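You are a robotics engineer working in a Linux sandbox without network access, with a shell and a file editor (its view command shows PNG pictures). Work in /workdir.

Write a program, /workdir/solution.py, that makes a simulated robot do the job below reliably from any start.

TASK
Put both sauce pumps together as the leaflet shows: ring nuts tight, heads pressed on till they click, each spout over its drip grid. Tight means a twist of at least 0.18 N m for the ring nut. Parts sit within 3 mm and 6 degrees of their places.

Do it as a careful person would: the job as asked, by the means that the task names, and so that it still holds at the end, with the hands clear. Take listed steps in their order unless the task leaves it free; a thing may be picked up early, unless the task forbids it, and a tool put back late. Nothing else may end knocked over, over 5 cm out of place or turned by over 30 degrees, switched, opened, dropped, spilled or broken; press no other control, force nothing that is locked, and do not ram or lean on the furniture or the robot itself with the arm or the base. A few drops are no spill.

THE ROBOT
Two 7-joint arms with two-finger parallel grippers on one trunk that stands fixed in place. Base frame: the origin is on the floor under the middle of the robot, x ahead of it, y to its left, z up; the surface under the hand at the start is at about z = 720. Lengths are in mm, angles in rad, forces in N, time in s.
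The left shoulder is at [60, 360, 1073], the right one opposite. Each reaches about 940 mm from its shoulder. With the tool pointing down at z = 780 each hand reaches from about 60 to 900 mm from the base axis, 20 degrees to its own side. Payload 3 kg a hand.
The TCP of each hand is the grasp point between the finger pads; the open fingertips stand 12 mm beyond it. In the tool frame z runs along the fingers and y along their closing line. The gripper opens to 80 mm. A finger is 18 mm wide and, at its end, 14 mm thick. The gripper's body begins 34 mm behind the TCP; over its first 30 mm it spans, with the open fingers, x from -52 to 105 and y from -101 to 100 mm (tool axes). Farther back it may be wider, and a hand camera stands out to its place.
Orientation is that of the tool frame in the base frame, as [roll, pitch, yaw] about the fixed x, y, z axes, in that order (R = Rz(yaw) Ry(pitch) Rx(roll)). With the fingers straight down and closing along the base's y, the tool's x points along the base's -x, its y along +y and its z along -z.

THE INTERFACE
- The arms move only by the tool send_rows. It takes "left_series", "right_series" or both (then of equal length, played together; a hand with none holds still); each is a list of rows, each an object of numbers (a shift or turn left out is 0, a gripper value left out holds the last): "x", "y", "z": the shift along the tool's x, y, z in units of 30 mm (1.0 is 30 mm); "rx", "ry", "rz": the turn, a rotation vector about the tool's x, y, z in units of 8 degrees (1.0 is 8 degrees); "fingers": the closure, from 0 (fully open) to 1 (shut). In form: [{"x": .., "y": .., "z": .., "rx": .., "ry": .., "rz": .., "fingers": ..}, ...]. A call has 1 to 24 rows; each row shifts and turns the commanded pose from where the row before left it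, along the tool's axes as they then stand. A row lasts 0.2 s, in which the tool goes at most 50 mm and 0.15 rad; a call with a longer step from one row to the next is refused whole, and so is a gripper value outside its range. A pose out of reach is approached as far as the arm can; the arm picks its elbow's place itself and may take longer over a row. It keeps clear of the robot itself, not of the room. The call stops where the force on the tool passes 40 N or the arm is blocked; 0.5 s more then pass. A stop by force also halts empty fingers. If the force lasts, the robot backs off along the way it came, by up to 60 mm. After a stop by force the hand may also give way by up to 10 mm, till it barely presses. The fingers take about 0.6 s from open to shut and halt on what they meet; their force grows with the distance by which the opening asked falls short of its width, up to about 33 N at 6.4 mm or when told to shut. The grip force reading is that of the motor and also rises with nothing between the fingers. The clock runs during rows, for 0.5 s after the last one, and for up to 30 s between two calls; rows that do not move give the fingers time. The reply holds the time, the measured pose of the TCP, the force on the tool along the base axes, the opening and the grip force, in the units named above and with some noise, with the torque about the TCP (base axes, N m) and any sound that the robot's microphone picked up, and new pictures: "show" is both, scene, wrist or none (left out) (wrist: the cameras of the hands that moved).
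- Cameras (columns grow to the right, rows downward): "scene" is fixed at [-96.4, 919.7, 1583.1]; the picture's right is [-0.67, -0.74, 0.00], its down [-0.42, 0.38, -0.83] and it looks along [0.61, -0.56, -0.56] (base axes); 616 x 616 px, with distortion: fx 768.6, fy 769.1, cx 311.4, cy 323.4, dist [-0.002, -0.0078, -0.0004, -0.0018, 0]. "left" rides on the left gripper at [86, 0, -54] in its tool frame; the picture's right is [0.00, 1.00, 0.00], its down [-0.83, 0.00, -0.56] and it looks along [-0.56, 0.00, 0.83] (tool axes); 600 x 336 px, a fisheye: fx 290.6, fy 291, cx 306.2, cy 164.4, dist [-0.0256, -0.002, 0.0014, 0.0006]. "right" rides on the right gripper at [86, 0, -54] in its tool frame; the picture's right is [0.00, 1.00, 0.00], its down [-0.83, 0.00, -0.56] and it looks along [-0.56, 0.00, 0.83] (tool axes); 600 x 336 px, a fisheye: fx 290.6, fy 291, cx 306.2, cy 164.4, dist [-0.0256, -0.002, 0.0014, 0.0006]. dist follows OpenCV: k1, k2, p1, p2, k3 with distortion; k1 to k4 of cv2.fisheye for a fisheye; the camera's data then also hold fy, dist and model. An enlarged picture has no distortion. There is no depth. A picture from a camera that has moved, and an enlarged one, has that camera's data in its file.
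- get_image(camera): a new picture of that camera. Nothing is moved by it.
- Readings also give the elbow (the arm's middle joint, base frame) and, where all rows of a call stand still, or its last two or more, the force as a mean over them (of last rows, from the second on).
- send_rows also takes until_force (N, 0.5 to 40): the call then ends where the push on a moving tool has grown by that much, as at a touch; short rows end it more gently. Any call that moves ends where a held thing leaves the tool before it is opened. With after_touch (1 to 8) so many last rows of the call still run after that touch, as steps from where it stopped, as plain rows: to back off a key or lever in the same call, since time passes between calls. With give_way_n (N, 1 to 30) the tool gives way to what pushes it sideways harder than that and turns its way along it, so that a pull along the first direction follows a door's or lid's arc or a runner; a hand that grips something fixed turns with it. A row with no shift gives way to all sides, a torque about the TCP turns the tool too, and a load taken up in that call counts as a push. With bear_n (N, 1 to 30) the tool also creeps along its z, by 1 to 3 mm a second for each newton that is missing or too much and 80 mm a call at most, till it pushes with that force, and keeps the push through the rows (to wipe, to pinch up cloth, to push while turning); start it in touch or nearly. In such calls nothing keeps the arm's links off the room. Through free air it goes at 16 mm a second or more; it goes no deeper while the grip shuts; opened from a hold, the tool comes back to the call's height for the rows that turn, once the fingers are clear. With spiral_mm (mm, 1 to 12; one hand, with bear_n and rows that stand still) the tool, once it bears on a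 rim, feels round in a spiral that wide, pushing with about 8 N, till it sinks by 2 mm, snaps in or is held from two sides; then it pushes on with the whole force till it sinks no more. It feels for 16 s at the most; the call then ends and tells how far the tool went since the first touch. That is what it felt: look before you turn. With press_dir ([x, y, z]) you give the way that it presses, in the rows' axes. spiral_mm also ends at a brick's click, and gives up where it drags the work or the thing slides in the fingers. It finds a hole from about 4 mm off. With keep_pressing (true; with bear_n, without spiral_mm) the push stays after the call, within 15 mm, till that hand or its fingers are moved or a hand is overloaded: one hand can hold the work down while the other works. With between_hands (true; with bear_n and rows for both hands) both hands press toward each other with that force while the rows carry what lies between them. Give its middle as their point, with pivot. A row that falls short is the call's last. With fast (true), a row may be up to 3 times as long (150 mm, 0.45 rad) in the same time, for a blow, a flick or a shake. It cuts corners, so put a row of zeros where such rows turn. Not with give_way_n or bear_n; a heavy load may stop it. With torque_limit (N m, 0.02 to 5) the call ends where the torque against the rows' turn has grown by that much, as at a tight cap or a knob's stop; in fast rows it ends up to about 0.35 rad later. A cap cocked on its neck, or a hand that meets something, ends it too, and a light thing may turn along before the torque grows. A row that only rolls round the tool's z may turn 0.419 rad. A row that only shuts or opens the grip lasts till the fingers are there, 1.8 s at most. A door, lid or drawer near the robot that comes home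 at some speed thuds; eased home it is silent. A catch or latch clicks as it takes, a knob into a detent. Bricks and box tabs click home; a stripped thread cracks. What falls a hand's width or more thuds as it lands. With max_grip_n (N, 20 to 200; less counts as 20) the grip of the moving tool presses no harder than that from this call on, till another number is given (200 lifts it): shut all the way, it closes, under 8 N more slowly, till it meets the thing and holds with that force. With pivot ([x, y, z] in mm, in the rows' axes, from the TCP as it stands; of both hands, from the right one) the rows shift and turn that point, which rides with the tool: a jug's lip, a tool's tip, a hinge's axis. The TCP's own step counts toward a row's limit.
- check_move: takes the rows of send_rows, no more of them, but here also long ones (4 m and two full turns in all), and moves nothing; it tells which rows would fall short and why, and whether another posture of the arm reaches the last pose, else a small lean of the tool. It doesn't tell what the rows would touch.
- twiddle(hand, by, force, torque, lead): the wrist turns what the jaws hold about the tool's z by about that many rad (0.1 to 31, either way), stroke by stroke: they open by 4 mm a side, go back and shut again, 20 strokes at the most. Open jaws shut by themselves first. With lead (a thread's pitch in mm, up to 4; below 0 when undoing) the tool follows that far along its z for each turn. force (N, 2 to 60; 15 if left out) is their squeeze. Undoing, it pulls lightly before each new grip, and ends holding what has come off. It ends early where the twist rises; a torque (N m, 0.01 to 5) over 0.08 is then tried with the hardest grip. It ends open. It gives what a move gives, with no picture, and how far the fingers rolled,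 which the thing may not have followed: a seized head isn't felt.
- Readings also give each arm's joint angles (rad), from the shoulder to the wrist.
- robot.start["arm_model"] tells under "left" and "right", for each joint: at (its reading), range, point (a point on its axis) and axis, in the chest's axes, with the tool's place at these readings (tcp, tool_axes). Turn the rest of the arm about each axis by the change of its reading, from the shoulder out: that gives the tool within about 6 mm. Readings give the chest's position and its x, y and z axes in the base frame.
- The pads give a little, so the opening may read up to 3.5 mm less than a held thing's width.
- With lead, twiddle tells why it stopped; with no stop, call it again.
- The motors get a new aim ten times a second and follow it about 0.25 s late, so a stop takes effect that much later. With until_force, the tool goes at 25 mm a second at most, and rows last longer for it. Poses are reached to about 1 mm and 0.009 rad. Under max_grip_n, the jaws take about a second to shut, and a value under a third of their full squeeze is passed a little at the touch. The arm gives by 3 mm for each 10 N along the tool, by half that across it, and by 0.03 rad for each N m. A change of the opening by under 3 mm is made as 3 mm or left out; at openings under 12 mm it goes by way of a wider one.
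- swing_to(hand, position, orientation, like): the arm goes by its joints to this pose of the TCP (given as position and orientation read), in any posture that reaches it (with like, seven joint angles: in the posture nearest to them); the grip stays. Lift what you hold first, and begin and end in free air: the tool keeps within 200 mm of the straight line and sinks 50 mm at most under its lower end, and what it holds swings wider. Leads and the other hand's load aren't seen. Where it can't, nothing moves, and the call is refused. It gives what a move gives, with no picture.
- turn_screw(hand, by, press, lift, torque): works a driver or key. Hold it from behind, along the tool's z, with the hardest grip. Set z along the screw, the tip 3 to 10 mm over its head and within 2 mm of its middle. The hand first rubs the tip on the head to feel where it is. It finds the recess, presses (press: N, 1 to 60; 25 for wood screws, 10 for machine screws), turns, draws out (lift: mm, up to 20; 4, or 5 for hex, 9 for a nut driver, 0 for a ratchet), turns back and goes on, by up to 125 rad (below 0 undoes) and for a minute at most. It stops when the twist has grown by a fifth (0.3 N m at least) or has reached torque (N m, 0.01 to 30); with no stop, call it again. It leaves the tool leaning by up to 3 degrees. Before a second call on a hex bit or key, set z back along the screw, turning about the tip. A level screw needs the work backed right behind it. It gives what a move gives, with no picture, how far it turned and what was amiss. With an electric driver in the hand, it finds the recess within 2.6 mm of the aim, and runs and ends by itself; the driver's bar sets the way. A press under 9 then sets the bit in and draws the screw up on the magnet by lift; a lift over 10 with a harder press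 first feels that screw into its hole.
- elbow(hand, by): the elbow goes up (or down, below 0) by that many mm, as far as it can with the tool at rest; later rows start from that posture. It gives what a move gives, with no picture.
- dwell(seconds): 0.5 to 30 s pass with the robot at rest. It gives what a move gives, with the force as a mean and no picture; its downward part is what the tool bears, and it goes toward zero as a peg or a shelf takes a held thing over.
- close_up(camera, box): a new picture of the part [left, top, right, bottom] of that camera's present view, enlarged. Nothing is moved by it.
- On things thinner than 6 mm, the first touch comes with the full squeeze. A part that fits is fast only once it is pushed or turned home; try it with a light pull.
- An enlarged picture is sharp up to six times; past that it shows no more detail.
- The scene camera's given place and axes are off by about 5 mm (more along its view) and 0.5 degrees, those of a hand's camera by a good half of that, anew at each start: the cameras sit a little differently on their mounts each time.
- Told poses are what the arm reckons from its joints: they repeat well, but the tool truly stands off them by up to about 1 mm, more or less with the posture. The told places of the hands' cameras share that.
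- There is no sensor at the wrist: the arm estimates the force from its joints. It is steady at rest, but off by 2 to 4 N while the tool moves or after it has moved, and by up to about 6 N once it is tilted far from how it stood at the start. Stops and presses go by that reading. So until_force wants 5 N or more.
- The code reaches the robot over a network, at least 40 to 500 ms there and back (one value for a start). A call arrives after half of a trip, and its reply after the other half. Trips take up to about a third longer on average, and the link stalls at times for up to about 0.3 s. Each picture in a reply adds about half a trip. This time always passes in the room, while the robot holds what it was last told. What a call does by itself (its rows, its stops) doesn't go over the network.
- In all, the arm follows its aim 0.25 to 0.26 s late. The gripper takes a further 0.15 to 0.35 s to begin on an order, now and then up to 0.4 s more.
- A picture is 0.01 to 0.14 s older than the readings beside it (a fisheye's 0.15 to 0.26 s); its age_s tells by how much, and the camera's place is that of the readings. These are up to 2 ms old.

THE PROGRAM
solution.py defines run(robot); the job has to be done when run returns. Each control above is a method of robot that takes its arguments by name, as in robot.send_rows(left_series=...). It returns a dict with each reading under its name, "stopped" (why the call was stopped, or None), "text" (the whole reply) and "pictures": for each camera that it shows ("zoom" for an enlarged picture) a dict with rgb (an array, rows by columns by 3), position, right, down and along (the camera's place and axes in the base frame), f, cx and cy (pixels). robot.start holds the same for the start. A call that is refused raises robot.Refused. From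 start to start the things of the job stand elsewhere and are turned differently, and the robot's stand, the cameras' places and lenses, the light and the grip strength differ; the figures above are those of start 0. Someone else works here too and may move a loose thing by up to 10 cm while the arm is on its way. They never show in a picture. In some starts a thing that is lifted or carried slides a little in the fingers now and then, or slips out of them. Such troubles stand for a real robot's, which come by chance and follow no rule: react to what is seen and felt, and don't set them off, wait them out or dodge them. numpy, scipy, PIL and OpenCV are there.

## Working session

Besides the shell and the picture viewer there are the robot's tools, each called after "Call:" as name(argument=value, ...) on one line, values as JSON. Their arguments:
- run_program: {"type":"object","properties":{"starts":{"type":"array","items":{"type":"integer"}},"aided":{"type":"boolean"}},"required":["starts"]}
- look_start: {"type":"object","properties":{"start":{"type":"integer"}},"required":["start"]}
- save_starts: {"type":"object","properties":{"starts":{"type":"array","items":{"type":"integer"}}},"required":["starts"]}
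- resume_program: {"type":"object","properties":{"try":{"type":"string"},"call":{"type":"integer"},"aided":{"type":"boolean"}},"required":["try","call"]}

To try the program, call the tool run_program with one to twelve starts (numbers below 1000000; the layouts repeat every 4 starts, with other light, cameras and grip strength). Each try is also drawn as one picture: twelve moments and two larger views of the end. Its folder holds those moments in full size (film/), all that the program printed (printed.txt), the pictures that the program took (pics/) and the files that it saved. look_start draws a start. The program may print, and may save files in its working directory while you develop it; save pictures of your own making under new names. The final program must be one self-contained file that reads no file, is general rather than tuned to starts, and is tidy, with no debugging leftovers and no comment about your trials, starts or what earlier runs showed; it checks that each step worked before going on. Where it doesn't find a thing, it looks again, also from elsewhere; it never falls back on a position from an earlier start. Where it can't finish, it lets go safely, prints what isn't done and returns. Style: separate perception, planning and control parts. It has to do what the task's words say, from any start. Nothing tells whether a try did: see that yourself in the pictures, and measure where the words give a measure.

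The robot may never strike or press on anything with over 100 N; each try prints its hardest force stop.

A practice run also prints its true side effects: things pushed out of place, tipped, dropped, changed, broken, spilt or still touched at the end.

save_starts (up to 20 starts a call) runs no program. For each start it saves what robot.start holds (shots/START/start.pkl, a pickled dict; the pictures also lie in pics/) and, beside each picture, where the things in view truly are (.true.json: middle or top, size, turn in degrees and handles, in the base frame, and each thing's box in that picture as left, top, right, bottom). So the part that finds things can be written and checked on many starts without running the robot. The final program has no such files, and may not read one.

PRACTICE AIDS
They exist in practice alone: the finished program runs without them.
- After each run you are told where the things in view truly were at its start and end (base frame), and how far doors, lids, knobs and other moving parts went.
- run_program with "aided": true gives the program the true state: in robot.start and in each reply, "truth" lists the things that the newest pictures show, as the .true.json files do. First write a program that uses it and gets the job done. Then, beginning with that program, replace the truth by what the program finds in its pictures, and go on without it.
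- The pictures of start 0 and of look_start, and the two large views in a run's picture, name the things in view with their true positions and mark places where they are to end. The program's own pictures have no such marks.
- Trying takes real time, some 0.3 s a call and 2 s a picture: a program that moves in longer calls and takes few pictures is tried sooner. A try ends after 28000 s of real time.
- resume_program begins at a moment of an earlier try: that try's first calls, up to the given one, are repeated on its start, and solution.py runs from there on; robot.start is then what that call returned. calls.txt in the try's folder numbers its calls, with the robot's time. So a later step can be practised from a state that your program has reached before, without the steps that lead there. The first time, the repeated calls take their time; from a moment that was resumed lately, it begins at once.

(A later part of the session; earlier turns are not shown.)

```bash
cd /workdir; cat src/d_scene.py
```

```text
# ======================================================================================
# PERCEPTION 2: finding the things on the bench and keeping track of them
# ======================================================================================

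BENCH_AREA, BENCH_Z = ((540, -260), (1000, 660)), 722.0
MAP_ORIGIN, MAP_SIZE, MAP_CELL = np.array([380.0, -440.0]), (380, 620), 2.0
CLUTTER_HEIGHT, MAT_THICKNESS = 110.0, 3.0
GOOD_MATCH, FIRM_MATCH, CLEAR_MATCH, DOUBT = 0.4, 0.52, 0.62, 0.1


class Part(Body):
    """A thing of some kind. Once it is fitted, it has a seat in the station's frame and rides on the station."""

    def __init__(self, kind, pose):
        super().__init__(kind.shape, pose)
        self.kind, self.seat = kind, np.zeros(3) if kind is STATION else None

    @property
    def fitted(self):
        return self.seat is not None

    @property
    def upright(self):
        return self.pose.lean < 45

    @property
    def on_side(self):
        return 45 <= self.pose.lean < 135

    @property
    def period(self):
        """The turn about the upright (degrees) after which it looks the same; 0 if any will do."""
        return 360 if self.on_side else self.kind.period

    @property
    def crown(self):
        """The point over its middle that is level with its top."""
        return np.append(self.middle[:2], self.outline()[:, 2].max())

    def outline(self, low=-np.inf):
        """Points of the room on the part, from a height of its own upwards."""
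        skin = self.shape.skin(5.0)
        return self.pose.apply(skin[skin[:, 2] >= low])


def overlap(one, other):
    """Whether two bodies would fill the same room."""
    return any(b.shape.distance(b.pose.local(np.vstack([a.pose.apply(a.shape.skin(8.0)), a.middle]))).min() < -2.5
               for a, b in ((one, other), (other, one)))


def yaw_step(kind):
    """A turn (degrees) that moves the kind's rim by a few millimetres."""
    return 270 / (kind.shape.extent + np.linalg.norm(kind.shape.middle[:2]))


def settle_on_edges(part, views, others, reach):
    """Fits a part that stands within reach of where it is thought to, and returns the match."""
    height = part.pose.p[2]
    for step in [step for step in (3.0, 1.0) if step < reach]:
        shares = np.arange(-2, 3) * step / 4 if part.period else [0]
        search(part, views, others, lattice(reach, reach, 0, step=step), step,
               [about("z", share * yaw_step(part.kind)) for share in shares], part.middle)
        reach = step + 1
    refine(part, views, others, stiffness((5, 5, 0.5), (0.02, 0.02, 5 if part.period else 0.02)), pivot=part.middle)
    score = match(part, views, others)
    part.pose = part.pose.at_height(height)
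    return score


def lean_on_edges(part, views, others, floor):
    """Fits a part that may have come to rest askew, with its trunk above the floor, and returns the match."""
    sight, skin = unit(views[-1].camera.p - part.middle), part.shape.skin()
    trunk = skin[np.linalg.norm(skin[:, :2], axis=1) < 30]
    for tilt, step in ((7, 3.0), (2.5, 1.0)):
        turns = [rotation(np.radians(vector)) for vector in lattice(2 * tilt, 2 * tilt, 0, step=tilt)]
        search(part, views, others, lattice(*[3 * step] * 3, step=step), step, turns, part.middle)
        part.pose = part.pose.shifted(sight / sight[2] * max(floor - part.pose.apply(trunk)[:, 2].min(), 0))
    refine(part, views, others, stiffness((3, 3, 3), (3, 3, 3)), pivot=part.middle)
    return match(part, views, others) * (part.pose.apply(trunk)[:, 2].min() > floor - 2)


def sightings(kind, stance, views, others, places, tolerance=3.0):
    """Parts of this kind that the views show in that stance at any of the places, with their matches."""
    period, guesses = Part(kind, stance).period, []
    yaws = np.arange(0, period, 1.5 * yaw_step(kind)) if period else [0]
    if kind.even and period:
        yaws = yaws[np.abs(yaws - 180) <= 90]
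    for other in others:
        places = places[other.shape.distance(other.pose.local(places + 5 * UP)) > 3]
    for pose in (Pose(R=about("z", yaw)) @ stance for yaw in yaws):
        left = places
        for point in pose.apply(kind.core):
            left = left[tint_share(views, kind.tint, left + point) > 0.3]
        tiles = np.unique(left // 60, axis=0, return_inverse=True)[1].ravel()
        for tile in (left[tiles == index] for index in np.unique(tiles)):
            guess = Part(kind, pose.shifted(tile.mean(0)))
            guesses.append((search(guess, views, [], tile - tile.mean(0), tolerance), guess))
    tried, found = [], []
    for _, guess in best_first(guesses):
        if len(tried) < 6 and not any(guess.pose.distance(pose) < 12 for pose in tried):
            if not any(overlap(guess, other) for other in others):
                tried.append(guess.pose)
                found.append((settle_on_edges(guess, views, others, 2 * tolerance), guess))
    return found


def best_first(found):
    return sorted(found, key=lambda pair: -pair[0])


def places_within(low, high, height, step=3.0):
    return np.append((np.add(low, high)) / 2, height) + lattice(*np.subtract(high, low) / 2, 0, step=step)


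def align_on_fingers(views, opening):
    """Shifts a camera's mount till the finger pads show where they are, and returns the match."""
    mount, shape = views[0].mount, pad_shape(opening)
    poses = [(view.tool, view.screens) for view in views]
    for view in views:
        view.tool, view.screens = Pose(), []
    pads = Body(shape, Pose())
    search(pads, views, [], lattice(12, 9, 12, step=0.75), 0.8)
    refine(pads, views, [], stiffness((9, 9, 9), (0.001,) * 3), reaches=(0.6, 0.4, 0.3))
    score = match(pads, views, [])
    for view, (tool, screens) in zip(views, poses):
        view.tool, view.screens = tool, screens
    mount.p = mount.p - pads.pose.p
    return score


def calibrate(parts, views, anchors, reaches):
    """Fits the parts' places, the mat's height and the cameras' mounts to all views at once.

    anchors are pairs of a mount and the pose that it is held near."""
    mounts = [mount for mount, _ in anchors]
    slot = {id(item): slice(6 * index, 6 * index + 6) for index, item in enumerate(mounts + views + parts)}
    size = 6 * len(slot) + 1
    for reach in reaches:
        matrix, pull = np.zeros((size, size)), np.zeros(size)
        priors = [(mount, stiffness((0.4,) * 3, (0.3,) * 3), offset_from(anchor, mount)) for mount, anchor in anchors]
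        priors += [(view, stiffness((0.4,) * 3, (0.04,) * 3), offset_from(view.screens[0].pose, view.tool))
                   for view in views]
        priors += [(part, stiffness((5, 5, 0.01), (0.001, 0.001, 5 if part.kind.period else 0.001)), np.zeros(6))
                   for part in parts]
        for item, prior, offset in priors:
            matrix[slot[id(item)], slot[id(item)]] += prior
            pull[slot[id(item)]] -= prior @ offset
        matrix[-1, -1] += 0.1
        for part, view in itertools.product(parts, views):
            points, gaps, directions, precision = view.misfit(part, parts, reach)
            by_hand = -leverage(points, directions, view.tool.p)
            rows = np.c_[leverage(points, directions, part.pose.p), by_hand,
                         by_hand @ np.kron(np.eye(2), view.tool.R), directions[:, 2]]
            columns = np.r_[slot[id(part)], slot[id(view)], slot[id(view.mount)], size - 1]
            matrix[np.ix_(columns, columns)] += rows.T @ (rows * precision[:, None])
            pull[columns] += rows.T @ (gaps * precision)
        step = np.linalg.solve(matrix, pull)
        for mount in mounts:
            moved = nudged(mount, step[slot[id(mount)]])
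            mount.p, mount.R = moved.p, moved.R
        for view in views:
            view.tool = nudged(view.tool, step[slot[id(view)]])
        for part in parts:
            part.pose = nudged(part.pose, step[slot[id(part)]]).raised(step[-1])


def map_cells(points):
    """The indices of the bench map's cells under the points."""
    cells = ((points[..., :2] - MAP_ORIGIN) / MAP_CELL + 0.5).astype(np.int32)
    return np.clip(cells[..., 0], 0, MAP_SIZE[0] - 1), np.clip(cells[..., 1], 0, MAP_SIZE[1] - 1)


def map_points(height):
    cells = np.indices(MAP_SIZE).reshape(2, -1).T
    return np.c_[MAP_ORIGIN + MAP_CELL * cells, np.full(len(cells), height)]


def map_ground(views, bodies, height):
    """The ground's heights without the known things: 0 on the bare mat, less beside it, a little more where
    something flat covers it, and much on coloured clutter beside it and on the leaflet's stand behind it."""
    points = map_points(height)
    coarse = points.reshape(*MAP_SIZE, 3)[::2, ::2]

    def shares(tint):
        share = tint_share(views, tint, coarse.reshape(-1, 3), bodies).reshape(coarse.shape[:2])
        return np.kron(share, np.ones((2, 2)))

    mat, gaudy = shares("mat"), shares("gaudy")
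    regions, _ = ndimage.label(ndimage.binary_opening(mat > 0.4, iterations=3))
    sizes = np.bincount(regions.ravel())[1:]
    cells = np.argwhere(np.isin(regions, 1 + np.flatnonzero(sizes > 0.1 * sizes.max())))
    outline = np.zeros(MAP_SIZE, np.uint8)
    cv2.fillConvexPoly(outline, cv2.boxPoints(cv2.minAreaRect(cells[:, ::-1].astype(np.float32))).astype(np.int32), 1)
    covered = ndimage.binary_opening((mat >= 0) & (mat < 0.3), iterations=3)
    ground = np.where(outline > 0, 0.5 * covered, -1.0)
    gaudy[:cells[:, 0].min()] = 0
    clutter = ndimage.binary_opening(gaudy > 0.5, iterations=4) & ~ndimage.binary_dilation(outline, iterations=10)
    ground[ndimage.binary_dilation(clutter, iterations=4)] = CLUTTER_HEIGHT
    behind = (np.arange(MAP_SIZE[0]) - cells[:, 0].max()) * MAP_CELL - 45
    return np.where(behind[:, None] > 0, np.maximum(ground, 4 * behind[:, None]), ground)


class Scene:
    """What is known of the bench: the station, the parts, the cups in which the balls wait, and the ground.

    astray tells that the station may have been moved; mistaken are the parts that were not where they seemed to be;
    mishaps are the tool's poses at which something has gone wrong."""

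    def __init__(self):
        self.station, self.parts, self.cups, self.ground = None, [], [], None
        self.last_seen, self.astray, self.mistaken, self.mishaps = None, False, [], []

    @property
    def height(self):
        return BENCH_Z if self.station is None else self.station.pose.p[2]

    @property
    def area(self):
        """The corners of the mat with a border round it."""
        mat = MAP_ORIGIN + MAP_CELL * np.argwhere(self.ground == 0)
        return mat.min(0) - 25, mat.max(0) + 45

    def bodies(self, *without):
        return [body for body in [self.station] + self.parts + self.cups if body is not None and body not in without]

    def heights(self, bodies, ground):
        """A map of how high above the mat the bodies stand on that ground."""
        heights = ground.copy()
        for body in bodies:
            points = body.pose.apply(body.shape.skin(1.4))
            np.maximum.at(heights, map_cells(points), points[:, 2] - self.height)
        return heights

    def loose(self, kind):
        return [part for part in self.parts if part.kind is kind and not part.fitted]

    def missing(self):
        """The kinds of which not all are known, with how many."""
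        counts = [(kind, count - sum(part.kind is kind for part in self.parts)) for kind, count in INVENTORY]
        return [(STATION, 1)] * self.astray + [(kind, count) for kind, count in counts if count > 0]

    def forget(self, part):
        """Takes note that the station or a part has gone from its place."""
        self.last_seen = np.append(part.pose.p[:2], self.height)
        if part is self.station:
            self.astray = True
        else:
            self.parts.remove(part)
            self.mistaken.append(part)

    def plausible(self, part, score):
        """Whether a part is clear of the others and of clutter, and not where one has seemed to be time and again.

        A part that shows clearly may have pushed loose ones aside."""
        doubts = sum(other.kind is part.kind and other.pose.distance(part.pose) < 8 for other in self.mistaken)
        movable = [other for other in self.parts if not other.fitted and other.kind is not part.kind]
        others = self.bodies(*movable) if score > CLEAR_MATCH else self.bodies()
        clear = self.ground[map_cells(part.middle)] < 1 and not any(overlap(part, other) for other in others)
        return doubts < 2 and clear

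    def find_station(self, views, low, high):
        loose = [part for part in self.parts if not part.fitted]
        found = best_first(sightings(STATION, Pose(), views, loose, places_within(low, high, self.height, 6.0), 5.0))
        if found and found[0][0] > GOOD_MATCH:
            self.station = self.station or found[0][1]
            self.put(self.station, found[0][1].pose)
            self.astray = False

    def fallen(self, kind, views, low, high):
        """Sightings of a kind of part in any stance: on the mat, leaning on another part, or on the station.

        The less likely its place, the better it has to match."""
        fixed = [self.station] + [part for part in self.parts if part.fitted]
        places, found = places_within(low, high, self.height), []
        ledges = self.heights(fixed, np.zeros(MAP_SIZE))[map_cells(places)]
        perches = (places + ledges[:, None] * UP)[(ledges > 0) & (ledges < STATION_TOP + 8)]
        for stance in kind.stances:
            found += [(score - 0.15, part) for score, part in sightings(kind, stance, views, self.bodies(), perches)]
            found += sightings(kind, stance, views, self.bodies(), places[ledges == 0])
        if not any(score > CLEAR_MATCH for score, _ in found):
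            for stance in kind.stances:
                for _, part in sightings(kind, stance, views, fixed + self.loose(kind), places[ledges == 0]):
                    found.append((lean_on_edges(part, views, self.bodies(), self.height - MAT_THICKNESS) - 0.1, part))
        for score, part in best_first(found)[:3]: note("sighting", part, views[-1], self.bodies(), part.pose, score)  #dev
        return found

    def admit(self, found, doubt=0.0):
        """Adds those of the sighted parts that are missing, if their matches leave no such doubt."""
        for score, part in best_first(found):
            if part.kind in dict(self.missing()) and score > part.kind.sure + doubt and self.plausible(part, score):
                self.parts.append(part)
                if part.kind is BALL and abs(part.pose.p[2] - self.height - BALL.stand) < 0.5:
                    self.cups.append(Body(BALL_CUP, part.pose))

    def recover(self, views, low, high):
        """Adds what has gone missing and shows beyond doubt between two corners, and returns all sightings."""
        if self.astray:
            self.find_station(views, low, high)
        if self.astray:
            return []
        found = [pair for kind, _ in self.missing() for pair in self.fallen(kind, views, low, high)]
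        self.admit(found, DOUBT)
        return found

    def discover(self, views, anchors):
        """Finds the station and the parts in views of the whole bench, and calibrates the cameras on them."""
        if self.station is None:
            self.find_station(views, *BENCH_AREA)
            if self.station is None:
                return
            calibrate([self.station], views, anchors, (4, 3, 2, 1.5, 1))
            self.ground = map_ground(views, self.bodies(), self.height)
        for kind in [kind for kind, _ in INVENTORY] * 2:
            if kind in dict(self.missing()):
                places = places_within(*self.area, self.height)
                self.admit(sightings(kind, kind.stances[0], views, self.bodies(), places))
        calibrate([self.station] + self.parts, views, anchors, (1.5, 1, 0.8))
        self.ground = map_ground(views, self.bodies(), self.height)

    def label_tint(self, views, side):
        """The colour of the label on that side of the station."""
        points = [(LABEL_X, side * WELL_Y + y, LABEL_Z + z) for y in (-30, 0, 30) for z in (-14, 14)]
        return max(SAUCE_TINTS, key=lambda tint: tint_share(views, tint, self.station.pose.apply(points)).mean())

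    def put(self, part, pose):
        """Gives a part a new pose; all that is fitted to the station goes along with it."""
        motion, part.pose = pose @ part.pose.inverse(), pose
        for rider in [other for other in self.parts if other.fitted and part is self.station]:
            rider.pose = motion @ rider.pose


# ======================================================================================
# PERCEPTION 3: close looks at parts in the hand and on the station
# ======================================================================================


def fit_held(body, view, others, reach, spin):
    """Fits a held body that may have slid and swung between the pads by up to reach, and returns the match."""
    tool, anchor = view.tool, body.pose
    axes = np.c_[np.cross(tool.R[:, 1], anchor.axis), tool.R[:, 1], anchor.axis]
    if not reach:
        refine(body, [view], others, stiffness((1.5, 0.7, 1.0), (0.3, 0.7, spin), axes), anchor, tool.p)
        return match(body, [view], others)
    for step in (3.0, 1.0):
        swings = np.arange(-int(reach / step), int(reach / step) + 1) * step / max(body.shape.extent * 1.5, 30)
        search(body, [view], others, lattice(reach, 1, reach, step=step) @ tool.R.T, step,
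               [rotation(tool.R[:, 1] * angle) for angle in swings], tool.p)
        reach = step + 0.1
    prior = stiffness((8, 0.7, 8), (0.5, 10, 2 * spin), axes)
    refine(body, [view], others, prior, anchor, tool.p, reaches=(0.8, 0.6, 0.4, 0.3, 0.3))
    return match(body, [view], others)


def find_in_hand(part, view, others, reach):
    """Fits a held part and returns the match. It counts as having slid only if the view is clear about that."""
    trials = []
    for shape, slide in itertools.product(part.kind.looks or [part.shape], (0, reach)):
        body = Body(shape, part.pose)
        score = fit_held(body, view, others, slide, 2 if part.kind.period else 0.01)
        if not slide or score > FIRM_MATCH:
            trials.append((score - 0.1 * bool(slide), body.pose))
    score, part.pose = max(trials, key=lambda trial: trial[0])
    return score


def refit(part, views, scene, reach):
    """The pose at which views show the station or a part fitted to it, within reach of the known one, and the match."""
    others, trials, step = scene.bodies(part), [], 1.2 if part.kind is STATION else 0.8
    prior = stiffness((reach / 2, reach / 2, 0.7), (0.02, 0.02, 60 / part.shape.extent if part.kind.period else 0.02))
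    for afar in {False, reach > 2}:
        probe = Body(part.shape, part.pose)
        if afar:
            search(probe, views, others, lattice(reach, reach, 0, step=step), step)
        refine(probe, views, others, prior, part.pose, reaches=(1.5 * step, step, 0.5, 0.35, 0.3))
        trials.append((match(probe, views, others) - 0.03 * afar, probe.pose))
    score, pose = max(trials, key=lambda trial: trial[0])
    return pose, score


def find_near(part, place, view, others):
    """Fits a part that may be a centimetre off its place and askew, and returns the match."""
    trials, top = [], place.apply(part.shape.height * UP)
    for stages in ([(1.6, 0.8)], [(8, 1.6), (1.2, 0.6)]):
        part.pose = place
        for reach, step in stages:
            shares = np.arange(-3, 4) * step / 3 if part.period else [0]
            search(part, [view], others, lattice(reach, reach, reach, step=step), step,
                   [about("z", share * yaw_step(part.kind)) for share in shares])
        refine(part, [view], others, stiffness((3, 3, 3), (2, 2, 5 if part.period else 0.02)), place, top)
        trials.append((match(part, [view], others) - 0.03 * len(trials), part.pose))
    score, part.pose = max(trials, key=lambda trial: trial[0])
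    return score


def find_standing(part, view, scene, reach):
    """Fits a part that stands on the mat, or else beside it, askew on its edge or the other way up.

    Returns the match."""
    others = scene.bodies()
    trials = [(settle_on_edges(part, [view], others, reach), part.pose)]
    if trials[0][0] < 0.75:
        trials.append((lean_on_edges(part, [view], others, scene.height - MAT_THICKNESS) - 0.15, part.pose))
    if part.kind.flip:
        part.pose = trials[0][1] @ part.kind.flip
        trials.append((settle_on_edges(part, [view], others, 2) - 0.08, part.pose))
        note("flipped %.2f %.2f" % (trials[0][0], trials[-1][0] + 0.08))  #dev
    score, part.pose = max(trials, key=lambda trial: trial[0])
    return score


def sits_at(part, place, view):
    """Whether a part is at its place; a view tells less along its line of sight than across it."""
    top = part.shape.height * UP
    offset, sight = part.pose.apply(top) - place.apply(top), unit(part.middle - view.camera.p)
    along = offset @ sight
    note("offset", offset.round(1), "across %.1f along %.1f yaw %.1f lean %.1f" % (np.linalg.norm(offset - along * sight), along, wrap(part.pose.yaw - place.yaw), part.pose.lean))  #dev
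    straight = abs(wrap(part.pose.yaw - place.yaw)) < 3 and part.pose.lean < 4
    return straight and np.linalg.norm(offset - along * sight) < 2.5 and abs(along) < 6


def seen_in_bore(barrel, view, image, radius, heights):
    """An image's median over what the view shows of some rings in the barrel; not a number if it shows none."""
    rings = barrel.pose.apply(np.vstack([along_ring(z * UP, radius, *np.eye(3)[:2], 1.0, 1)[:, :3] for z in heights]))
    shown = rings[view.sees(rings, [barrel])]
    return np.median(sample(image, view.project(shown))) if len(shown) else math.nan


def holds_ball(barrel, view):
    """Whether the ball covers the valve's hole, which else shows much lighter than the bore's floor round it."""
    hole, floor = (seen_in_bore(barrel, view, view.rgb.mean(2) + 1, radius, [4]) for radius in (2, 10.5))
    note("hole %.2f" % (hole / floor))  #dev
    return hole < 1.3 * floor


def holds_spring(barrel, view):
    """Whether the spring's coils make the bore look ribbed below the smooth wall of its upper part."""
    ribbing = np.sqrt(np.linalg.norm(view.slant, axis=2))
    coils = seen_in_bore(barrel, view, ribbing, 11.7, range(40, 57))
    wall = seen_in_bore(barrel, view, ribbing, 12.6, range(64, 80))
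    note("coil %.2f" % (coils / wall))  #dev
    return coils > 1.25 * wall
```

```bash
cd /workdir; cat src/e_planning.py
```

```text
# ======================================================================================
# PLANNING 1: the leaflet
# ======================================================================================


@dataclass(eq=False)
class Step:
    """A step of the leaflet. Its heights are those of the part's foot above the station's."""

    name: str
    kinds: dict          # the kind of part for each sauce
    guide: str           # what the part is lined up on
    datum: str           # what its place is checked against
    mouth: float         # where it begins to go in or on
    stop: float          # how far the hand takes it down
    rest: float          # where it ends
    lands: bool = True   # whether it is felt to land at the stop; if not, it is let fall from there
    fastened: bool = False
    x: float = WELL_X


def either(kind):
    return dict.fromkeys(SAUCE_TINTS, kind)


LEAFLET = [Step("drip grid", either(GRID), "station", "station", 15, 11, 8, lands=False, x=SEAT_X),
           Step("lid", either(LID), "station", "station", 92, 85, 85),
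           Step("barrel", either(BARREL), "lid", "lid", 116, 36, 36),
           Step("ball", either(BALL), "barrel", "barrel", 128, 128, 38, lands=False),
           Step("spring", either(SPRING), "barrel", "barrel", 128, 99, 43, lands=False),
           Step("plunger", PLUNGERS, "barrel", "barrel", 128, 96, 93, lands=False),
           Step("ring nut", either(NUT), "plunger", "lid", 171, 114, 106.5, fastened=True),
           Step("collar", either(COLLAR), "plunger", "ring nut", 171, 132.5, 132.5),
           Step("head", HEADS, "plunger", "ring nut", 171, 165.5, 157.5, fastened=True)]


class Pump:
    """One side of the station, with the colour of its sauce, the parts fitted there so far and the steps yet to do."""

    def __init__(self, station, side, tint):
        self.side, self.tint, self.parts, self.to_do = side, tint, {"station": station}, list(LEAFLET)

    def seat(self, step, height):
        return np.array([step.x, self.side * WELL_Y, height])

    def pose(self, step, height, base):
        """The pose of a step's part at a height, facing the station's front, reckoned from a part that is fitted."""
        turn = base.pose.R if base.kind is STATION else self.parts["station"].pose.R
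        return Pose(base.pose.p + turn @ (self.seat(step, height) - base.seat), turn @ about("z", 180))


# ======================================================================================
# PLANNING 2: reach, clearance, grasps, viewpoints and places to hand a part over
# ======================================================================================

FINGER_PLAY = 5.0
YAW_STEP = 10
TRANSFER_COST = 4.0
FITTING_CARE = 1.5
SWING_SAG = 65.0
CARRY_GAP, CARRY_HEIGHT = 20.0, 30.0
WRIST_RADIUS, EASY_REACH = 55.0, 790.0
BETWEEN_ARMS = (640, 0)


def tool_rotation(yaw, tilt):
    """Fingers down; a positive tilt points them along the yaw and lowers the camera."""
    return about("z", yaw) @ about("y", -tilt) @ np.diag([-1.0, 1.0, -1.0])


@functools.lru_cache(maxsize=None)
def shoving_rotations():
    return np.array([tool_rotation(yaw, tilt) for yaw in range(0, 360, 5) for tilt in range(-55, 56, 5)])


def near_hand(*openings):
    """Points on the fingers at these openings, and on as much of the palm as a part between them might touch."""
    points = np.vstack([finger_shape(round(opening)).skin(8.0) for opening in openings] + [PALM.skin(20.0)])
    return points[np.linalg.norm(points, axis=1) < 130]


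def placed(points, positions, rotations):
    """The points of a body at each of many poses."""
    return np.matmul(points.astype(np.float32), rotations.astype(np.float32).transpose(0, 2, 1)) + positions[:, None]


class Arm:
    """Where an arm reaches and in which posture, from the robot's model of it."""

    def __init__(self, start, side):
        model = start["arm_model"][side]
        joints = np.array(model["point"], float)
        hand, spindle = model["tcp"] - joints[5], np.array(model["axis"][6])
        self.sign = 1 if side == "left" else -1
        self.shoulder = start["chest position"] + joints[1] @ np.array(start["chest axes"])
        self.upper, self.fore = np.linalg.norm(joints[3] - joints[1]), np.linalg.norm(joints[5] - joints[3])
        self.length, self.offset = abs(hand @ spindle), np.linalg.norm(np.cross(hand, spindle))
        self.ranges = np.degrees(model["range"])

    def wrist(self, positions, rotations):
        """The wrist's place from the shoulder, and the last joint's angle (degrees)."""
        axis, back = rotations[..., 2], -rotations[..., 0]
        flange = positions - self.length * axis - self.shoulder
        outward = unit(flange - (flange * axis).sum(-1, keepdims=True) * axis)
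        twist = self.sign * np.degrees(np.arctan2((np.cross(back, outward) * axis).sum(-1), (back * outward).sum(-1)))
        middle = self.ranges[6].mean()
        return flange - self.offset * outward, middle + wrap(twist - middle)

    def underside(self, positions, rotations):
        """For each of many poses, points under the wrist and the end of the forearm."""
        wrist = self.wrist(positions, rotations)[0]
        across = unit(np.cross(rotations[..., 2], wrist))
        points = [wrist + side * across - back * unit(wrist)
                  for side in range(-90, 91, 30) for back in (-30, 10, 50, 110)]
        return self.shoulder + np.stack(points, -2) - WRIST_RADIUS * UP

    def slack(self, positions, rotations):
        """How far (mm) the arm is from being stretched straight."""
        return self.upper + self.fore - np.linalg.norm(self.wrist(positions, rotations)[0], axis=-1)

    def joints(self, positions, rotations):
        """Joint angles (degrees) near those that reach the poses with the elbow up."""
        wrist, twist = self.wrist(positions, rotations)
        distance = np.linalg.norm(wrist, axis=-1)
        span = np.clip(distance, abs(self.upper - self.fore) + 1, self.upper + self.fore - 1)
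        at_shoulder = np.arccos((self.upper ** 2 + span ** 2 - self.fore ** 2) / (2 * self.upper * span))
        at_elbow = np.arccos((self.upper ** 2 + self.fore ** 2 - span ** 2) / (2 * self.upper * self.fore))
        lean = np.arccos(wrist[..., 2] / distance) - at_shoulder - 0.255
        bend = math.pi - at_elbow + 0.467
        tilt = np.arctan2((rotations[..., 2] * unit(wrist * [1, 1, 0])).sum(-1), -rotations[..., 2, 2])
        heading, none = -self.sign * np.arctan2(wrist[..., 1], wrist[..., 0]), np.zeros_like(lean)
        nod = math.pi - lean - bend - tilt
        return np.degrees(np.stack([heading, lean, none, bend, none, nod, np.radians(twist)], -1))

    def strain(self, positions, rotations, rise=0.0):
        """The cost of tool poses, and of rising from them; infinite beyond reach."""
        slack = np.minimum(self.slack(positions, rotations), self.slack(positions + rise * UP, rotations))
        joints = self.joints(positions, rotations)
        spare = np.minimum(joints - self.ranges[:, 0], self.ranges[:, 1] - joints)[..., 5:].min(-1)
        cost = (20 / np.maximum(slack, 1)) ** 2 + (joints[..., 6] / 130) ** 2 + (12 / np.maximum(spare, 1)) ** 2
        return np.where((slack > 4) & (spare > 10), cost, np.inf)

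    def within_reach(self, pose):
        """The pose, drawn in towards the shoulder as far as needed."""
        while self.slack(pose.p, pose.R) < 4:
            pose = pose.shifted(2 * unit((self.shoulder - pose.p) * [1, 1, 0]))
        return pose

    def halfway(self, start, end):
        """An upright pose between two others, on the way round that the last joint has to take."""
        twist = np.mean([self.wrist(pose.p, pose.R)[1] for pose in (start, end)])
        poses = [Pose((start.p + end.p) / 2 + 40 * UP, tool_rotation(yaw, 0)) for yaw in range(0, 360, YAW_STEP)]
        return self.within_reach(min(poses, key=lambda pose: abs(self.wrist(pose.p, pose.R)[1] - twist)))


class Relief:
    """Distances from whatever stands on the bench, each thing taken as solid from its top down."""

    LAYER, LAYERS, FAR = 2.0, 120, 60

    def __init__(self, scene, *without):
        self.base, self.heights = scene.height, scene.heights(scene.bodies(*without), scene.ground)
        self.top = self.base + self.heights[self.heights > scene.ground].max(initial=CLUTTER_HEIGHT)
        self.mishaps = scene.mishaps

    def distances(self):
        """Layer by layer, the distances sideways and in any direction."""
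        beside, around = [], []
        for layer in range(self.LAYERS):
            free = (self.heights <= layer * self.LAYER).astype(np.uint8)
            gaps = (cv2.distanceTransform(free, cv2.DIST_L2, 3) - 0.5) * MAP_CELL
            beside.append(np.clip(gaps, 0, self.FAR if layer else 0).astype(np.uint8))
            around.append(np.minimum(beside[-1], around[-1] + int(self.LAYER)) if layer else beside[-1])
        return np.array(beside), np.array(around)

    def off_mat(self):
        """A map of the distances from the mat."""
        return ndimage.distance_transform_edt(self.heights < 0) * MAP_CELL

    def clearance(self, points, sideways=False):
        """The smallest distance of each row of points."""
        layers = np.clip((points[..., 2] - self.base) / self.LAYER + 0.45, 0, self.LAYERS - 1).astype(np.int32)
        return self.distances[0 if sideways else 1][(layers, *map_cells(points))].min(-1).astype(float)

    def crowding(self, arm, positions, rotations, opening):
        """The cost of hand poses for their nearness to things; infinite if they would touch."""
        fingers = self.clearance(placed(finger_shape(round(opening)).skin(6.0), positions, rotations), sideways=True)
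        palm = self.clearance(placed(PALM.skin(11.0), positions, rotations))
        wrist = self.clearance(arm.underside(positions, rotations))
        cost = sum((wanted / np.maximum(gap, 0.1)) ** 2 for gap, wanted in ((fingers, 5), (palm, 10), (wrist, 25)))
        return np.where((fingers >= 2) & (palm >= 4) & (wrist >= 15), cost, np.inf)

    def hiding(self, point, eyes):
        """For each eye, how much (0 to 1) the things round a point stand in the way of seeing it."""
        rays = point + unit(eyes - point)[:, None] * np.arange(24, 130, 4)[:, None]
        return np.clip(1 - self.clearance(rays) / 15, 0, 1)

    def reserve(self, points):
        """Marks the mat under and round the points as taken."""
        taken = np.zeros(MAP_SIZE, bool)
        taken[map_cells(points)] = True
        self.heights[ndimage.binary_dilation(taken, iterations=12) & (self.heights <= 0)] = 0.5


class Grasps:
    """The ways to hold a kind of part, as tool poses in its frame, in rows of one yaw each.

    Parts are held by their tops; one that has toppled can also be held low, at its waist."""

    def __init__(self, kind):
        self.kind, flat = kind, len(kind.widths) > 1
        self.yaw_step = 90 if flat else YAW_STEP
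        yaws, offsets = np.arange(0, 360, self.yaw_step), (0, -5, 5, -10, 10) if flat else (0, -4, 4, -7, 7, -10, 10)
        tilts = [(tilt, False) for tilt in range(-60, 61, 5)]
        tilts += list(itertools.product((-90, -75, 75, 90), (False, True))) * (bool(kind.falls) and not kind.flip)
        ways = [(yaw, tilt, low, offset) for yaw, (tilt, low), offset in itertools.product(yaws, tilts, offsets)]
        self.rows, self.rotations = len(yaws), np.array([tool_rotation(yaw, tilt) for yaw, tilt, _, _ in ways])
        yaws, tilts, low, offsets = np.array(ways).T
        self.widths = np.where(low, kind.waist or kind.widths[0], np.array(kind.widths)[yaws // 90 % len(kind.widths)])
        heading, lean = np.radians(yaws), np.radians(np.abs(tilts))
        heights = kind.floor + FINGERTIP * np.cos(lean) + kind.ledge * np.sin(lean) - low * kind.shape.height / 2
        self.positions = np.c_[offsets * np.cos(heading), offsets * np.sin(heading), heights]
        self.costs, shortfall = (tilts / 30) ** 2 + (offsets / (10 if flat else 7)) ** 2, -offsets * np.sign(tilts)
        self.costs[(shortfall < 0) | (shortfall > 4 + np.abs(tilts) * (0.4 if flat else 0.1))] = np.inf
        for width in np.unique(self.widths):
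            hand = near_hand(width + 4, width + 2 * FINGER_PLAY)
            which = np.flatnonzero(np.isfinite(self.costs) & (self.widths == width))
            touching = kind.shape.distance(placed(hand, self.positions[which], self.rotations[which])).min(1) < 1.5
            self.costs[which[touching]] = np.inf

    @staticmethod
    @functools.lru_cache(maxsize=None)
    def of(kind):
        return Grasps(kind)

    def pose(self, index):
        return Pose(self.positions[index], self.rotations[index])

    def site_costs(self, arm, pose, relief, wanted=True):
        """The cost of each grasp with the part at this pose."""
        pose = pose.at_height(max(pose.p[2], relief.base))
        positions, rotations = pose.apply(self.positions), pose.R @ self.rotations
        allowed = np.isfinite(self.costs) & wanted & (rotations[:, 2, 2] < -0.45)
        costs = np.where(allowed, arm.strain(positions, rotations, rise=90), np.inf)
        for width in np.unique(self.widths):
            which = np.flatnonzero(np.isfinite(costs) & (self.widths == width))
            costs[which] += relief.crowding(arm, positions[which], rotations[which], width + 2 * FINGER_PLAY)
            costs[which] += 4 * relief.hiding(Part(self.kind, pose).crown, positions[which] + rotations[which] @ LENS)
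        for mishap in relief.mishaps:
            near = np.linalg.norm(positions - mishap.p, axis=1) < 40
            costs += 4 * near * np.exp((np.einsum("nij,ij->n", rotations, mishap.R) - 3) / 0.15)
        return costs

    def blindness(self):
        """The cost of each grasp for having what is under the part at the picture's border, or behind the part."""
        lenses = self.positions + self.rotations @ LENS
        sights = np.einsum("ni,nij->nj", -8 * UP - lenses, self.rotations)
        angles = np.degrees(np.arctan2(-sights[:, 0], sights[:, 2]))
        aside = np.hypot(lenses[:, 0], lenses[:, 1]) - self.kind.shape.skin()[:, 1].max()
        return (np.maximum(20 - angles, 0) / 4) ** 2 + (np.maximum(35 - aside, 0) / 10) ** 2

    def fitting_costs(self, arm, goal, relief):
        """The cost of each grasp with the part at its goal, over the whole stroke if it is screwed down there."""
        costs = FITTING_CARE * self.site_costs(arm, goal.pose, relief).reshape(self.rows, -1)
        stroke = [np.roll(costs, turn, 0) for turn in range(self.kind.stroke // self.yaw_step + 1)]
        return np.max(stroke, axis=0).ravel() + self.blindness()

    def turns(self):
        """By how many rows the part can be turned and look the same."""
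        return range(0, self.rows, max(self.kind.period // self.yaw_step, 1))

    def best_turn(self, costs):
        """For each grasp, the least of the costs over the turns that leave the part looking the same."""
< truncated lines 279-325 >
... + 0.12 * kind.shape.extent]
    for yaw in (150, 180, 210) if stance.lean else range(0, kind.period, 15) if kind.period else [0]:
        turned = skin @ about("z", yaw).T
        foot = turned[skin[:, 2] < 0.5][::3]
        left = places[borne[map_cells(places[:, None] + foot)].all(1)]
        room = relief.clearance(left[:, None] + turned[::4] + 2 * UP, sideways=True)
        worth = np.minimum(room, 45) - 0.05 * np.linalg.norm(left[:, :2] - BETWEEN_ARMS, axis=1)
        pose = Pose(R=about("z", yaw)) @ stance
        spots += [(value, pose.shifted(place)) for value, place, gap in zip(worth, left, room) if gap >= 4]
    chosen = []
    for _, spot in best_first(spots):
        if len(chosen) < count and all(spot.distance(other) > 25 for other in chosen):
            chosen.append(spot)
    return chosen


def plan_route(hands, part, goal, relief):
    """The transfers that take a part to its goal: one, or two with a new grip on the mat between them."""
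    grasps = Grasps.of(part.kind)
    sources = {hand: grasps.site_costs(hand.arm, part.pose, relief) for hand in hands}
    arrivals = {hand: grasps.fitting_costs(hand.arm, goal, relief) for hand in hands}
    route = [cheapest(plan_transfer(hand, part, sources[hand], goal.pose, arrivals[hand]) for hand in hands)]
    finisher = min(hands, key=lambda hand: arrivals[hand].min())
    least = min((costs + grasps.costs).min() for costs in sources.values()) + (arrivals[finisher] + grasps.costs).min()
    if least + TRANSFER_COST + 1 < route_cost(route):
        for spot in free_spots(part.kind, relief, 12):
            first = cheapest(plan_to_spot(hand, part, sources[hand], spot, relief) for hand in hands)
            if first.cost + TRANSFER_COST < route_cost(route):
                second = plan_to_spot(finisher, part, arrivals[finisher], spot, relief)
                route = min(route, [first, second], key=route_cost)
    return route


def plan_laying(hands, part, goal, relief):
    """The route for a toppled part, which may begin by laying it down with its top towards the robot."""
    route = plan_route(hands, part, goal, relief)
    if route_cost(route) > 8 * TRANSFER_COST:
        sources = {hand: Grasps.of(part.kind).site_costs(hand.arm, part.pose, relief) for hand in hands}
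        for spot in free_spots(part.kind, relief, 3, part.kind.stances[-1]):
            first = cheapest(plan_to_spot(hand, part, sources[hand], spot, relief) for hand in hands)
            if first.cost < route_cost(route):
                route = min(route, [first] + plan_route(hands, Part(part.kind, spot), goal, relief), key=route_cost)
    return route


def sideways(hand):
    """The turn that takes a hand from pointing down to pointing at the other one."""
    return about("x", -90 * hand.arm.sign)


def plan_turning(hands, part, relief):
    """The transfers by which a hand takes an upside-down part by its foot and the other, in the air, by its top.

    Their fingers are crosswise."""
    grasps, flip = Grasps.of(part.kind), part.kind.flip
    crosswise = np.isfinite(np.roll(grasps.costs, len(grasps.costs) // 4))
    costs = {hand: grasps.site_costs(hand.arm, part.pose @ flip, relief, crosswise) + grasps.costs for hand in hands}
    giver, taker = sorted(hands, key=lambda hand: costs[hand].min())
    first = costs[giver].argmin()
    by_foot = flip @ grasps.pose(first)
    second = np.argmax(giver.arm.sign * grasps.rotations[:, :, 0] @ by_foot.R[:, 1] - 9 * grasps.costs)
    by_top = grasps.pose(second)
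    meeting = Pose((*BETWEEN_ARMS, relief.top + 110), sideways(taker) @ tool_rotation(0, 0)) @ by_top.inverse()
    return [Transfer(costs[giver][first], giver, part, by_foot, grasps.widths[first], meeting, "pass"),
            Transfer(TRANSFER_COST, taker, part, by_top, grasps.widths[second], meeting, "pass")]


def plan_shove(hands, part, relief, tips, shift, line=np.zeros(3)):
    """The best way to shift the open hand from astride a part, with its fingertips level with a point.

    Their closing line is the given one, if any."""
    best = Transfer(np.inf, hands[0], part, Pose(), FULL_OPENING, part.pose.shifted(shift))
    swept = np.vstack([part.outline() + share * shift + 5 * UP for share in (0.4, 0.7, 1)])
    before, after = relief.off_mat[map_cells(part.middle + np.outer([0, 1], shift))]
    if relief.clearance(swept, sideways=True) < 3 or after > before:
        return best
    rotations = shoving_rotations()
    rotations = rotations[np.abs(rotations[:, :, 1] @ line) >= 0.98 * np.linalg.norm(line)]
    positions, outline = tips - FINGERTIP * rotations[:, :, 2], near_hand(FULL_OPENING)
    for hand in hands:
        costs = 8 * (1 + rotations[:, 2, 2]) + hand.arm.strain(positions, rotations, rise=60)
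        which = np.flatnonzero(costs < best.cost)
        for offset in (0 * shift, shift):
            costs[which] += relief.crowding(hand.arm, positions[which] + offset, rotations[which], FULL_OPENING)
        for index in sorted(which[costs[which] < best.cost], key=costs.__getitem__):
            grasp = part.pose.inverse() @ Pose(positions[index], rotations[index])
            if part.shape.distance(grasp.apply(outline)).min() > 3:
                best = best._replace(cost=costs[index], hand=hand, grasp=grasp)
                break
    return best


def plan_tipping(hands, part, relief):
    """The push that tips a squat part from its side onto its foot, and passes just over it once it stands."""
    tips, forward = part.pose.apply(part.shape.height / 2 * UP), unit(-part.pose.axis * [1, 1, 0])
    tips[2] = relief.base + part.shape.height + 5
    shove = plan_shove(hands, part, relief, tips, 60 * forward, forward)
    return [shove._replace(cost=shove.cost + 2 * TRANSFER_COST, way="tip")]


def plan_haul(hands, part, relief):
    """The pull that draws a fallen part towards the robot, pinched in whatever way the fingers get round it."""
    shoulder = min((hand.arm.shoulder for hand in hands), key=lambda point: np.linalg.norm(point - part.middle))
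    inward, hauls = unit((shoulder - part.middle) * [1, 1, 0]), []
    for turn, share in itertools.product((0, 35, -35, 70, -70), (0.5, 0.2, 0.8)):
        tips = part.pose.apply(share * part.shape.height * UP)
        shove = plan_shove(hands, part, relief, tips, 70 * about("z", turn) @ inward)
        hauls.append(shove._replace(cost=shove.cost + 10 * TRANSFER_COST + (turn / 25) ** 2, way="haul"))
    return [cheapest(hauls)]


def plan_any_route(hands, part, goal, relief):
    """The route of a part in any stance; for one that has fallen, it may be just a first step that sets it right."""
    if part.upright:
        return plan_route(hands, part, goal, relief)
    if part.kind.flip:
        route = (plan_tipping if part.on_side else plan_turning)(hands, part, relief)
    else:
        route = plan_laying(hands, part, goal, relief)
    if route_cost(route) > 10 * TRANSFER_COST:
        route = min(route, plan_haul(hands, part, relief), key=route_cost)
    return route


def plan_aside(hands, scene, neighbour, route):
    """A transfer that sets a part down out of the way of a route."""
    grasps, relief = Grasps.of(neighbour.kind), Relief(scene, neighbour)
    for transfer in route:
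        relief.reserve(transfer.goal.apply(transfer.part.shape.skin(5.0)))
        for pose in (transfer.part.pose, transfer.goal):
            tool = pose @ transfer.grasp
            limb = np.vstack([tool.apply(PALM.skin(11.0)), transfer.hand.arm.underside(tool.p, tool.R) - 30 * UP])
            relief.reserve(limb[limb[:, 2] < neighbour.crown[2] + 15])
    sources = {hand: grasps.site_costs(hand.arm, neighbour.pose, relief) for hand in hands}
    return cheapest(plan_to_spot(hand, neighbour, sources[hand], spot, relief)
                    for spot in free_spots(neighbour.kind, relief, 6) for hand in hands)


def plan_move(hands, scene, part, goal):
    """The transfers that take a part to its goal, after any that set hindering neighbours aside.

    Their cost is infinite if there is no way."""
    route = plan_any_route(hands, part, goal, Relief(scene, part, *goal.passed))
    loose = [other for other in scene.parts if other is not part and not other.fitted and not other.kind.stand]
    loose.sort(key=lambda other: min(other.pose.distance(part.pose), other.pose.distance(goal.pose)))
    for group in [[other] for other in loose[:5]] + [loose[:2], loose[:4]]:
        if route_cost(route) > (3 + len(group)) * TRANSFER_COST:
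            freed = plan_any_route(hands, part, goal, Relief(scene, part, *group, *goal.passed))
            if route_cost(freed) + len(group) * (TRANSFER_COST + 1) < route_cost(route):
                asides = [plan_aside(hands, scene, neighbour, freed) for neighbour in group]
                route = min(route, asides + freed, key=route_cost) if all(asides) else route
    return route


def hand_cost(hand, tool, relief):
    """The cost of one pose of a hand that is about to let go."""
    crowding = relief.crowding(hand.arm, tool.p[None], tool.R[None], hand.gape)[0]
    return float(hand.arm.strain(tool.p, tool.R, rise=60) + crowding)


def plan_put_back(hand, scene, origin):
    """Where to stand the load as it now lies in the hand: where it came from, or on a free spot."""
    kind, relief = hand.load.kind, Relief(scene, hand.load)
    spots = [origin] + ([] if kind.stand else free_spots(kind, relief, 6))
    goals = [spot @ Pose(R=about("z", yaw)) for spot in spots for yaw in range(0, 360, kind.period or 20)]
    return min(goals, key=lambda goal: hand_cost(hand, hand.holding(goal), relief) + goal.distance(origin) / 100
               + goal.angle(origin) / 100)


@functools.lru_cache(maxsize=None)
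def looking_poses():
    """Tool poses about a point that have it in the camera's picture, with the directions and lengths of their sight."""
    positions, rotations, sights, spans = [], [], [], []
    for yaw, tilt in itertools.product(range(0, 360, YAW_STEP), range(-40, 21, 10)):
        turn = tool_rotation(yaw, tilt)
        for angle, span in itertools.product(np.radians([20, 30, 40]), (150, 190, 240, 300, 380)):
            sight = turn @ [-math.sin(angle), 0, math.cos(angle)]
            positions.append(-span * sight - turn @ LENS)
            rotations.append(turn)
            sights.append(sight)
            spans.append(span)
    return np.array(positions), np.array(rotations), np.array(sights), np.array(spans)


def plan_look(arm, point, relief, like, slant=30.0, span=190, avoid=(), hang=FINGERTIP):
    """A tool pose that sees a point from about that slant and span, and not along the sights to avoid.

    like is the rotation that it should keep near to."""
    offsets, rotations, sights, spans = looking_poses()
    positions = point + offsets
    slants = np.degrees(np.arccos(np.minimum(-sights[:, 2], 1)))
    turn = np.degrees(np.arccos(np.clip((np.einsum("nij,ij->n", rotations, like) - 1) / 2, -1, 1)))
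    costs = arm.strain(positions, rotations) + (np.log(spans / span) / 0.4) ** 2 + turn / 30
    costs += ((slants - slant) / (3 + slant / 2)) ** 2
    for sight in avoid:
        costs += 25 * np.exp((sights @ sight - 1) / 0.08)
    costs[positions[:, 2] - hang < relief.base + TALLEST_PART + 10] = np.inf
    best = np.argsort(costs)[:400]
    hand = np.vstack([finger_shape(round(FULL_OPENING)).skin(10.0), PALM.skin(20.0)])
    room = relief.clearance(placed(hand, positions[best], rotations[best]) - (hang - FINGERTIP) * UP)
    room = np.minimum(room, relief.clearance(arm.underside(positions[best], rotations[best])))
    surface = np.append(point[:2], max(point[2], relief.base + relief.heights[map_cells(point)]))
    costs = costs[best] + np.where(room < 20, np.inf, 0) + 12 * relief.hiding(surface, surface - sights[best])
    index = best[costs.argmin()]
    return Pose(positions[index], rotations[index]) if np.isfinite(costs.min()) else None


def sweep(start, end, turn, bow):
    """Poses from start to end that turn by so many degrees about the upright and bow sideways by so much."""
    unturned, side = end.turned(about("z", -turn), end.p), np.cross(UP, unit((end.p - start.p) * [1, 1, 0]))
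    count = math.ceil(max((start.distance(end) + abs(bow)) / 24, (abs(turn) + start.angle(unturned)) / 6, 1))
    poses = [(share, start.towards(unturned, share)) for share in np.linspace(0, 1, count + 1)]
    return [pose.turned(about("z", share * turn), pose.p).shifted(4 * share * (1 - share) * bow * side)
            for share, pose in poses]


def plan_carry(arm, relief, start, end, points):
    """The poses by which a loaded hand that fills the points keeps low and over the near, bare mat; or none."""
    tops = ndimage.maximum_filter(relief.heights, int(2 * CARRY_GAP / MAP_CELL) + 1)
    littered = ndimage.distance_transform_edt((relief.heights >= 0) & (relief.heights < 1)) * MAP_CELL < 35
    least, ways = relief.base + np.maximum(tops + CARRY_GAP, CARRY_HEIGHT), [(np.inf, [])]
    turn = wrap(end.yaw - start.yaw)
    for turn, bow in itertools.product((turn, turn - math.copysign(360, turn)), range(-120, 121, 30)):
        poses = sweep(start, end, turn, bow)
        positions, rotations = np.array([pose.p for pose in poses]), np.array([pose.R for pose in poses])
        cloud = np.hstack([placed(points, positions, rotations), arm.underside(positions, rotations)])
        heights = positions[:, 2] + (least[map_cells(cloud)] - cloud[..., 2]).max(1)
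        heights[[0, -1]] = np.maximum(heights[[0, -1]], [start.p[2], end.p[2]])
        apart = np.abs(np.subtract.outer(*[np.arange(len(poses))] * 2))
        positions[:, 2] = (heights - 25 * np.maximum(apart - 1, 0)).max(1)
        jumps = np.abs(np.diff(arm.wrist(positions, rotations)[1])).max() > 30
        if np.isfinite(arm.strain(positions, rotations)).all() and not jumps:
            cells = map_cells(positions)
            remote = np.linalg.norm((positions - arm.shoulder)[:, :2], axis=1) > EASY_REACH
            hazard = 4 * littered[cells].sum() + 8 * (relief.heights[cells] < 0).sum() + 16 * remote.sum()
            cost = positions[:, 2].mean() + 2 * len(poses) + hazard
            ways.append((cost, [Pose(*pose) for pose in zip(positions, rotations)] + [end]))
    return min(ways, key=lambda way: way[0])[1]


def plan_way(arm, relief, start, end, points):
    """The two poses between which a hand that fills the points has to swing on its way; none if it can go straight."""
    poses = [start.towards(end, share) for share in np.linspace(0, 1, 12)]
    cloud = np.array([pose.apply(points) for pose in poses])
    if start.distance(end) < 200 and start.angle(end) < 50:
        room = relief.clearance(cloud)
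        if room.min() >= min(15, max(min(room[0], room[-1]) - 1, 4)):
            return []
    height = relief.top + SWING_SAG + max(pose.p[2] - held[:, 2].min() for pose, held in zip(poses, cloud))
    return [arm.within_reach(pose.raised(max(height - pose.p[2], 0))) for pose in (start, end)]
```

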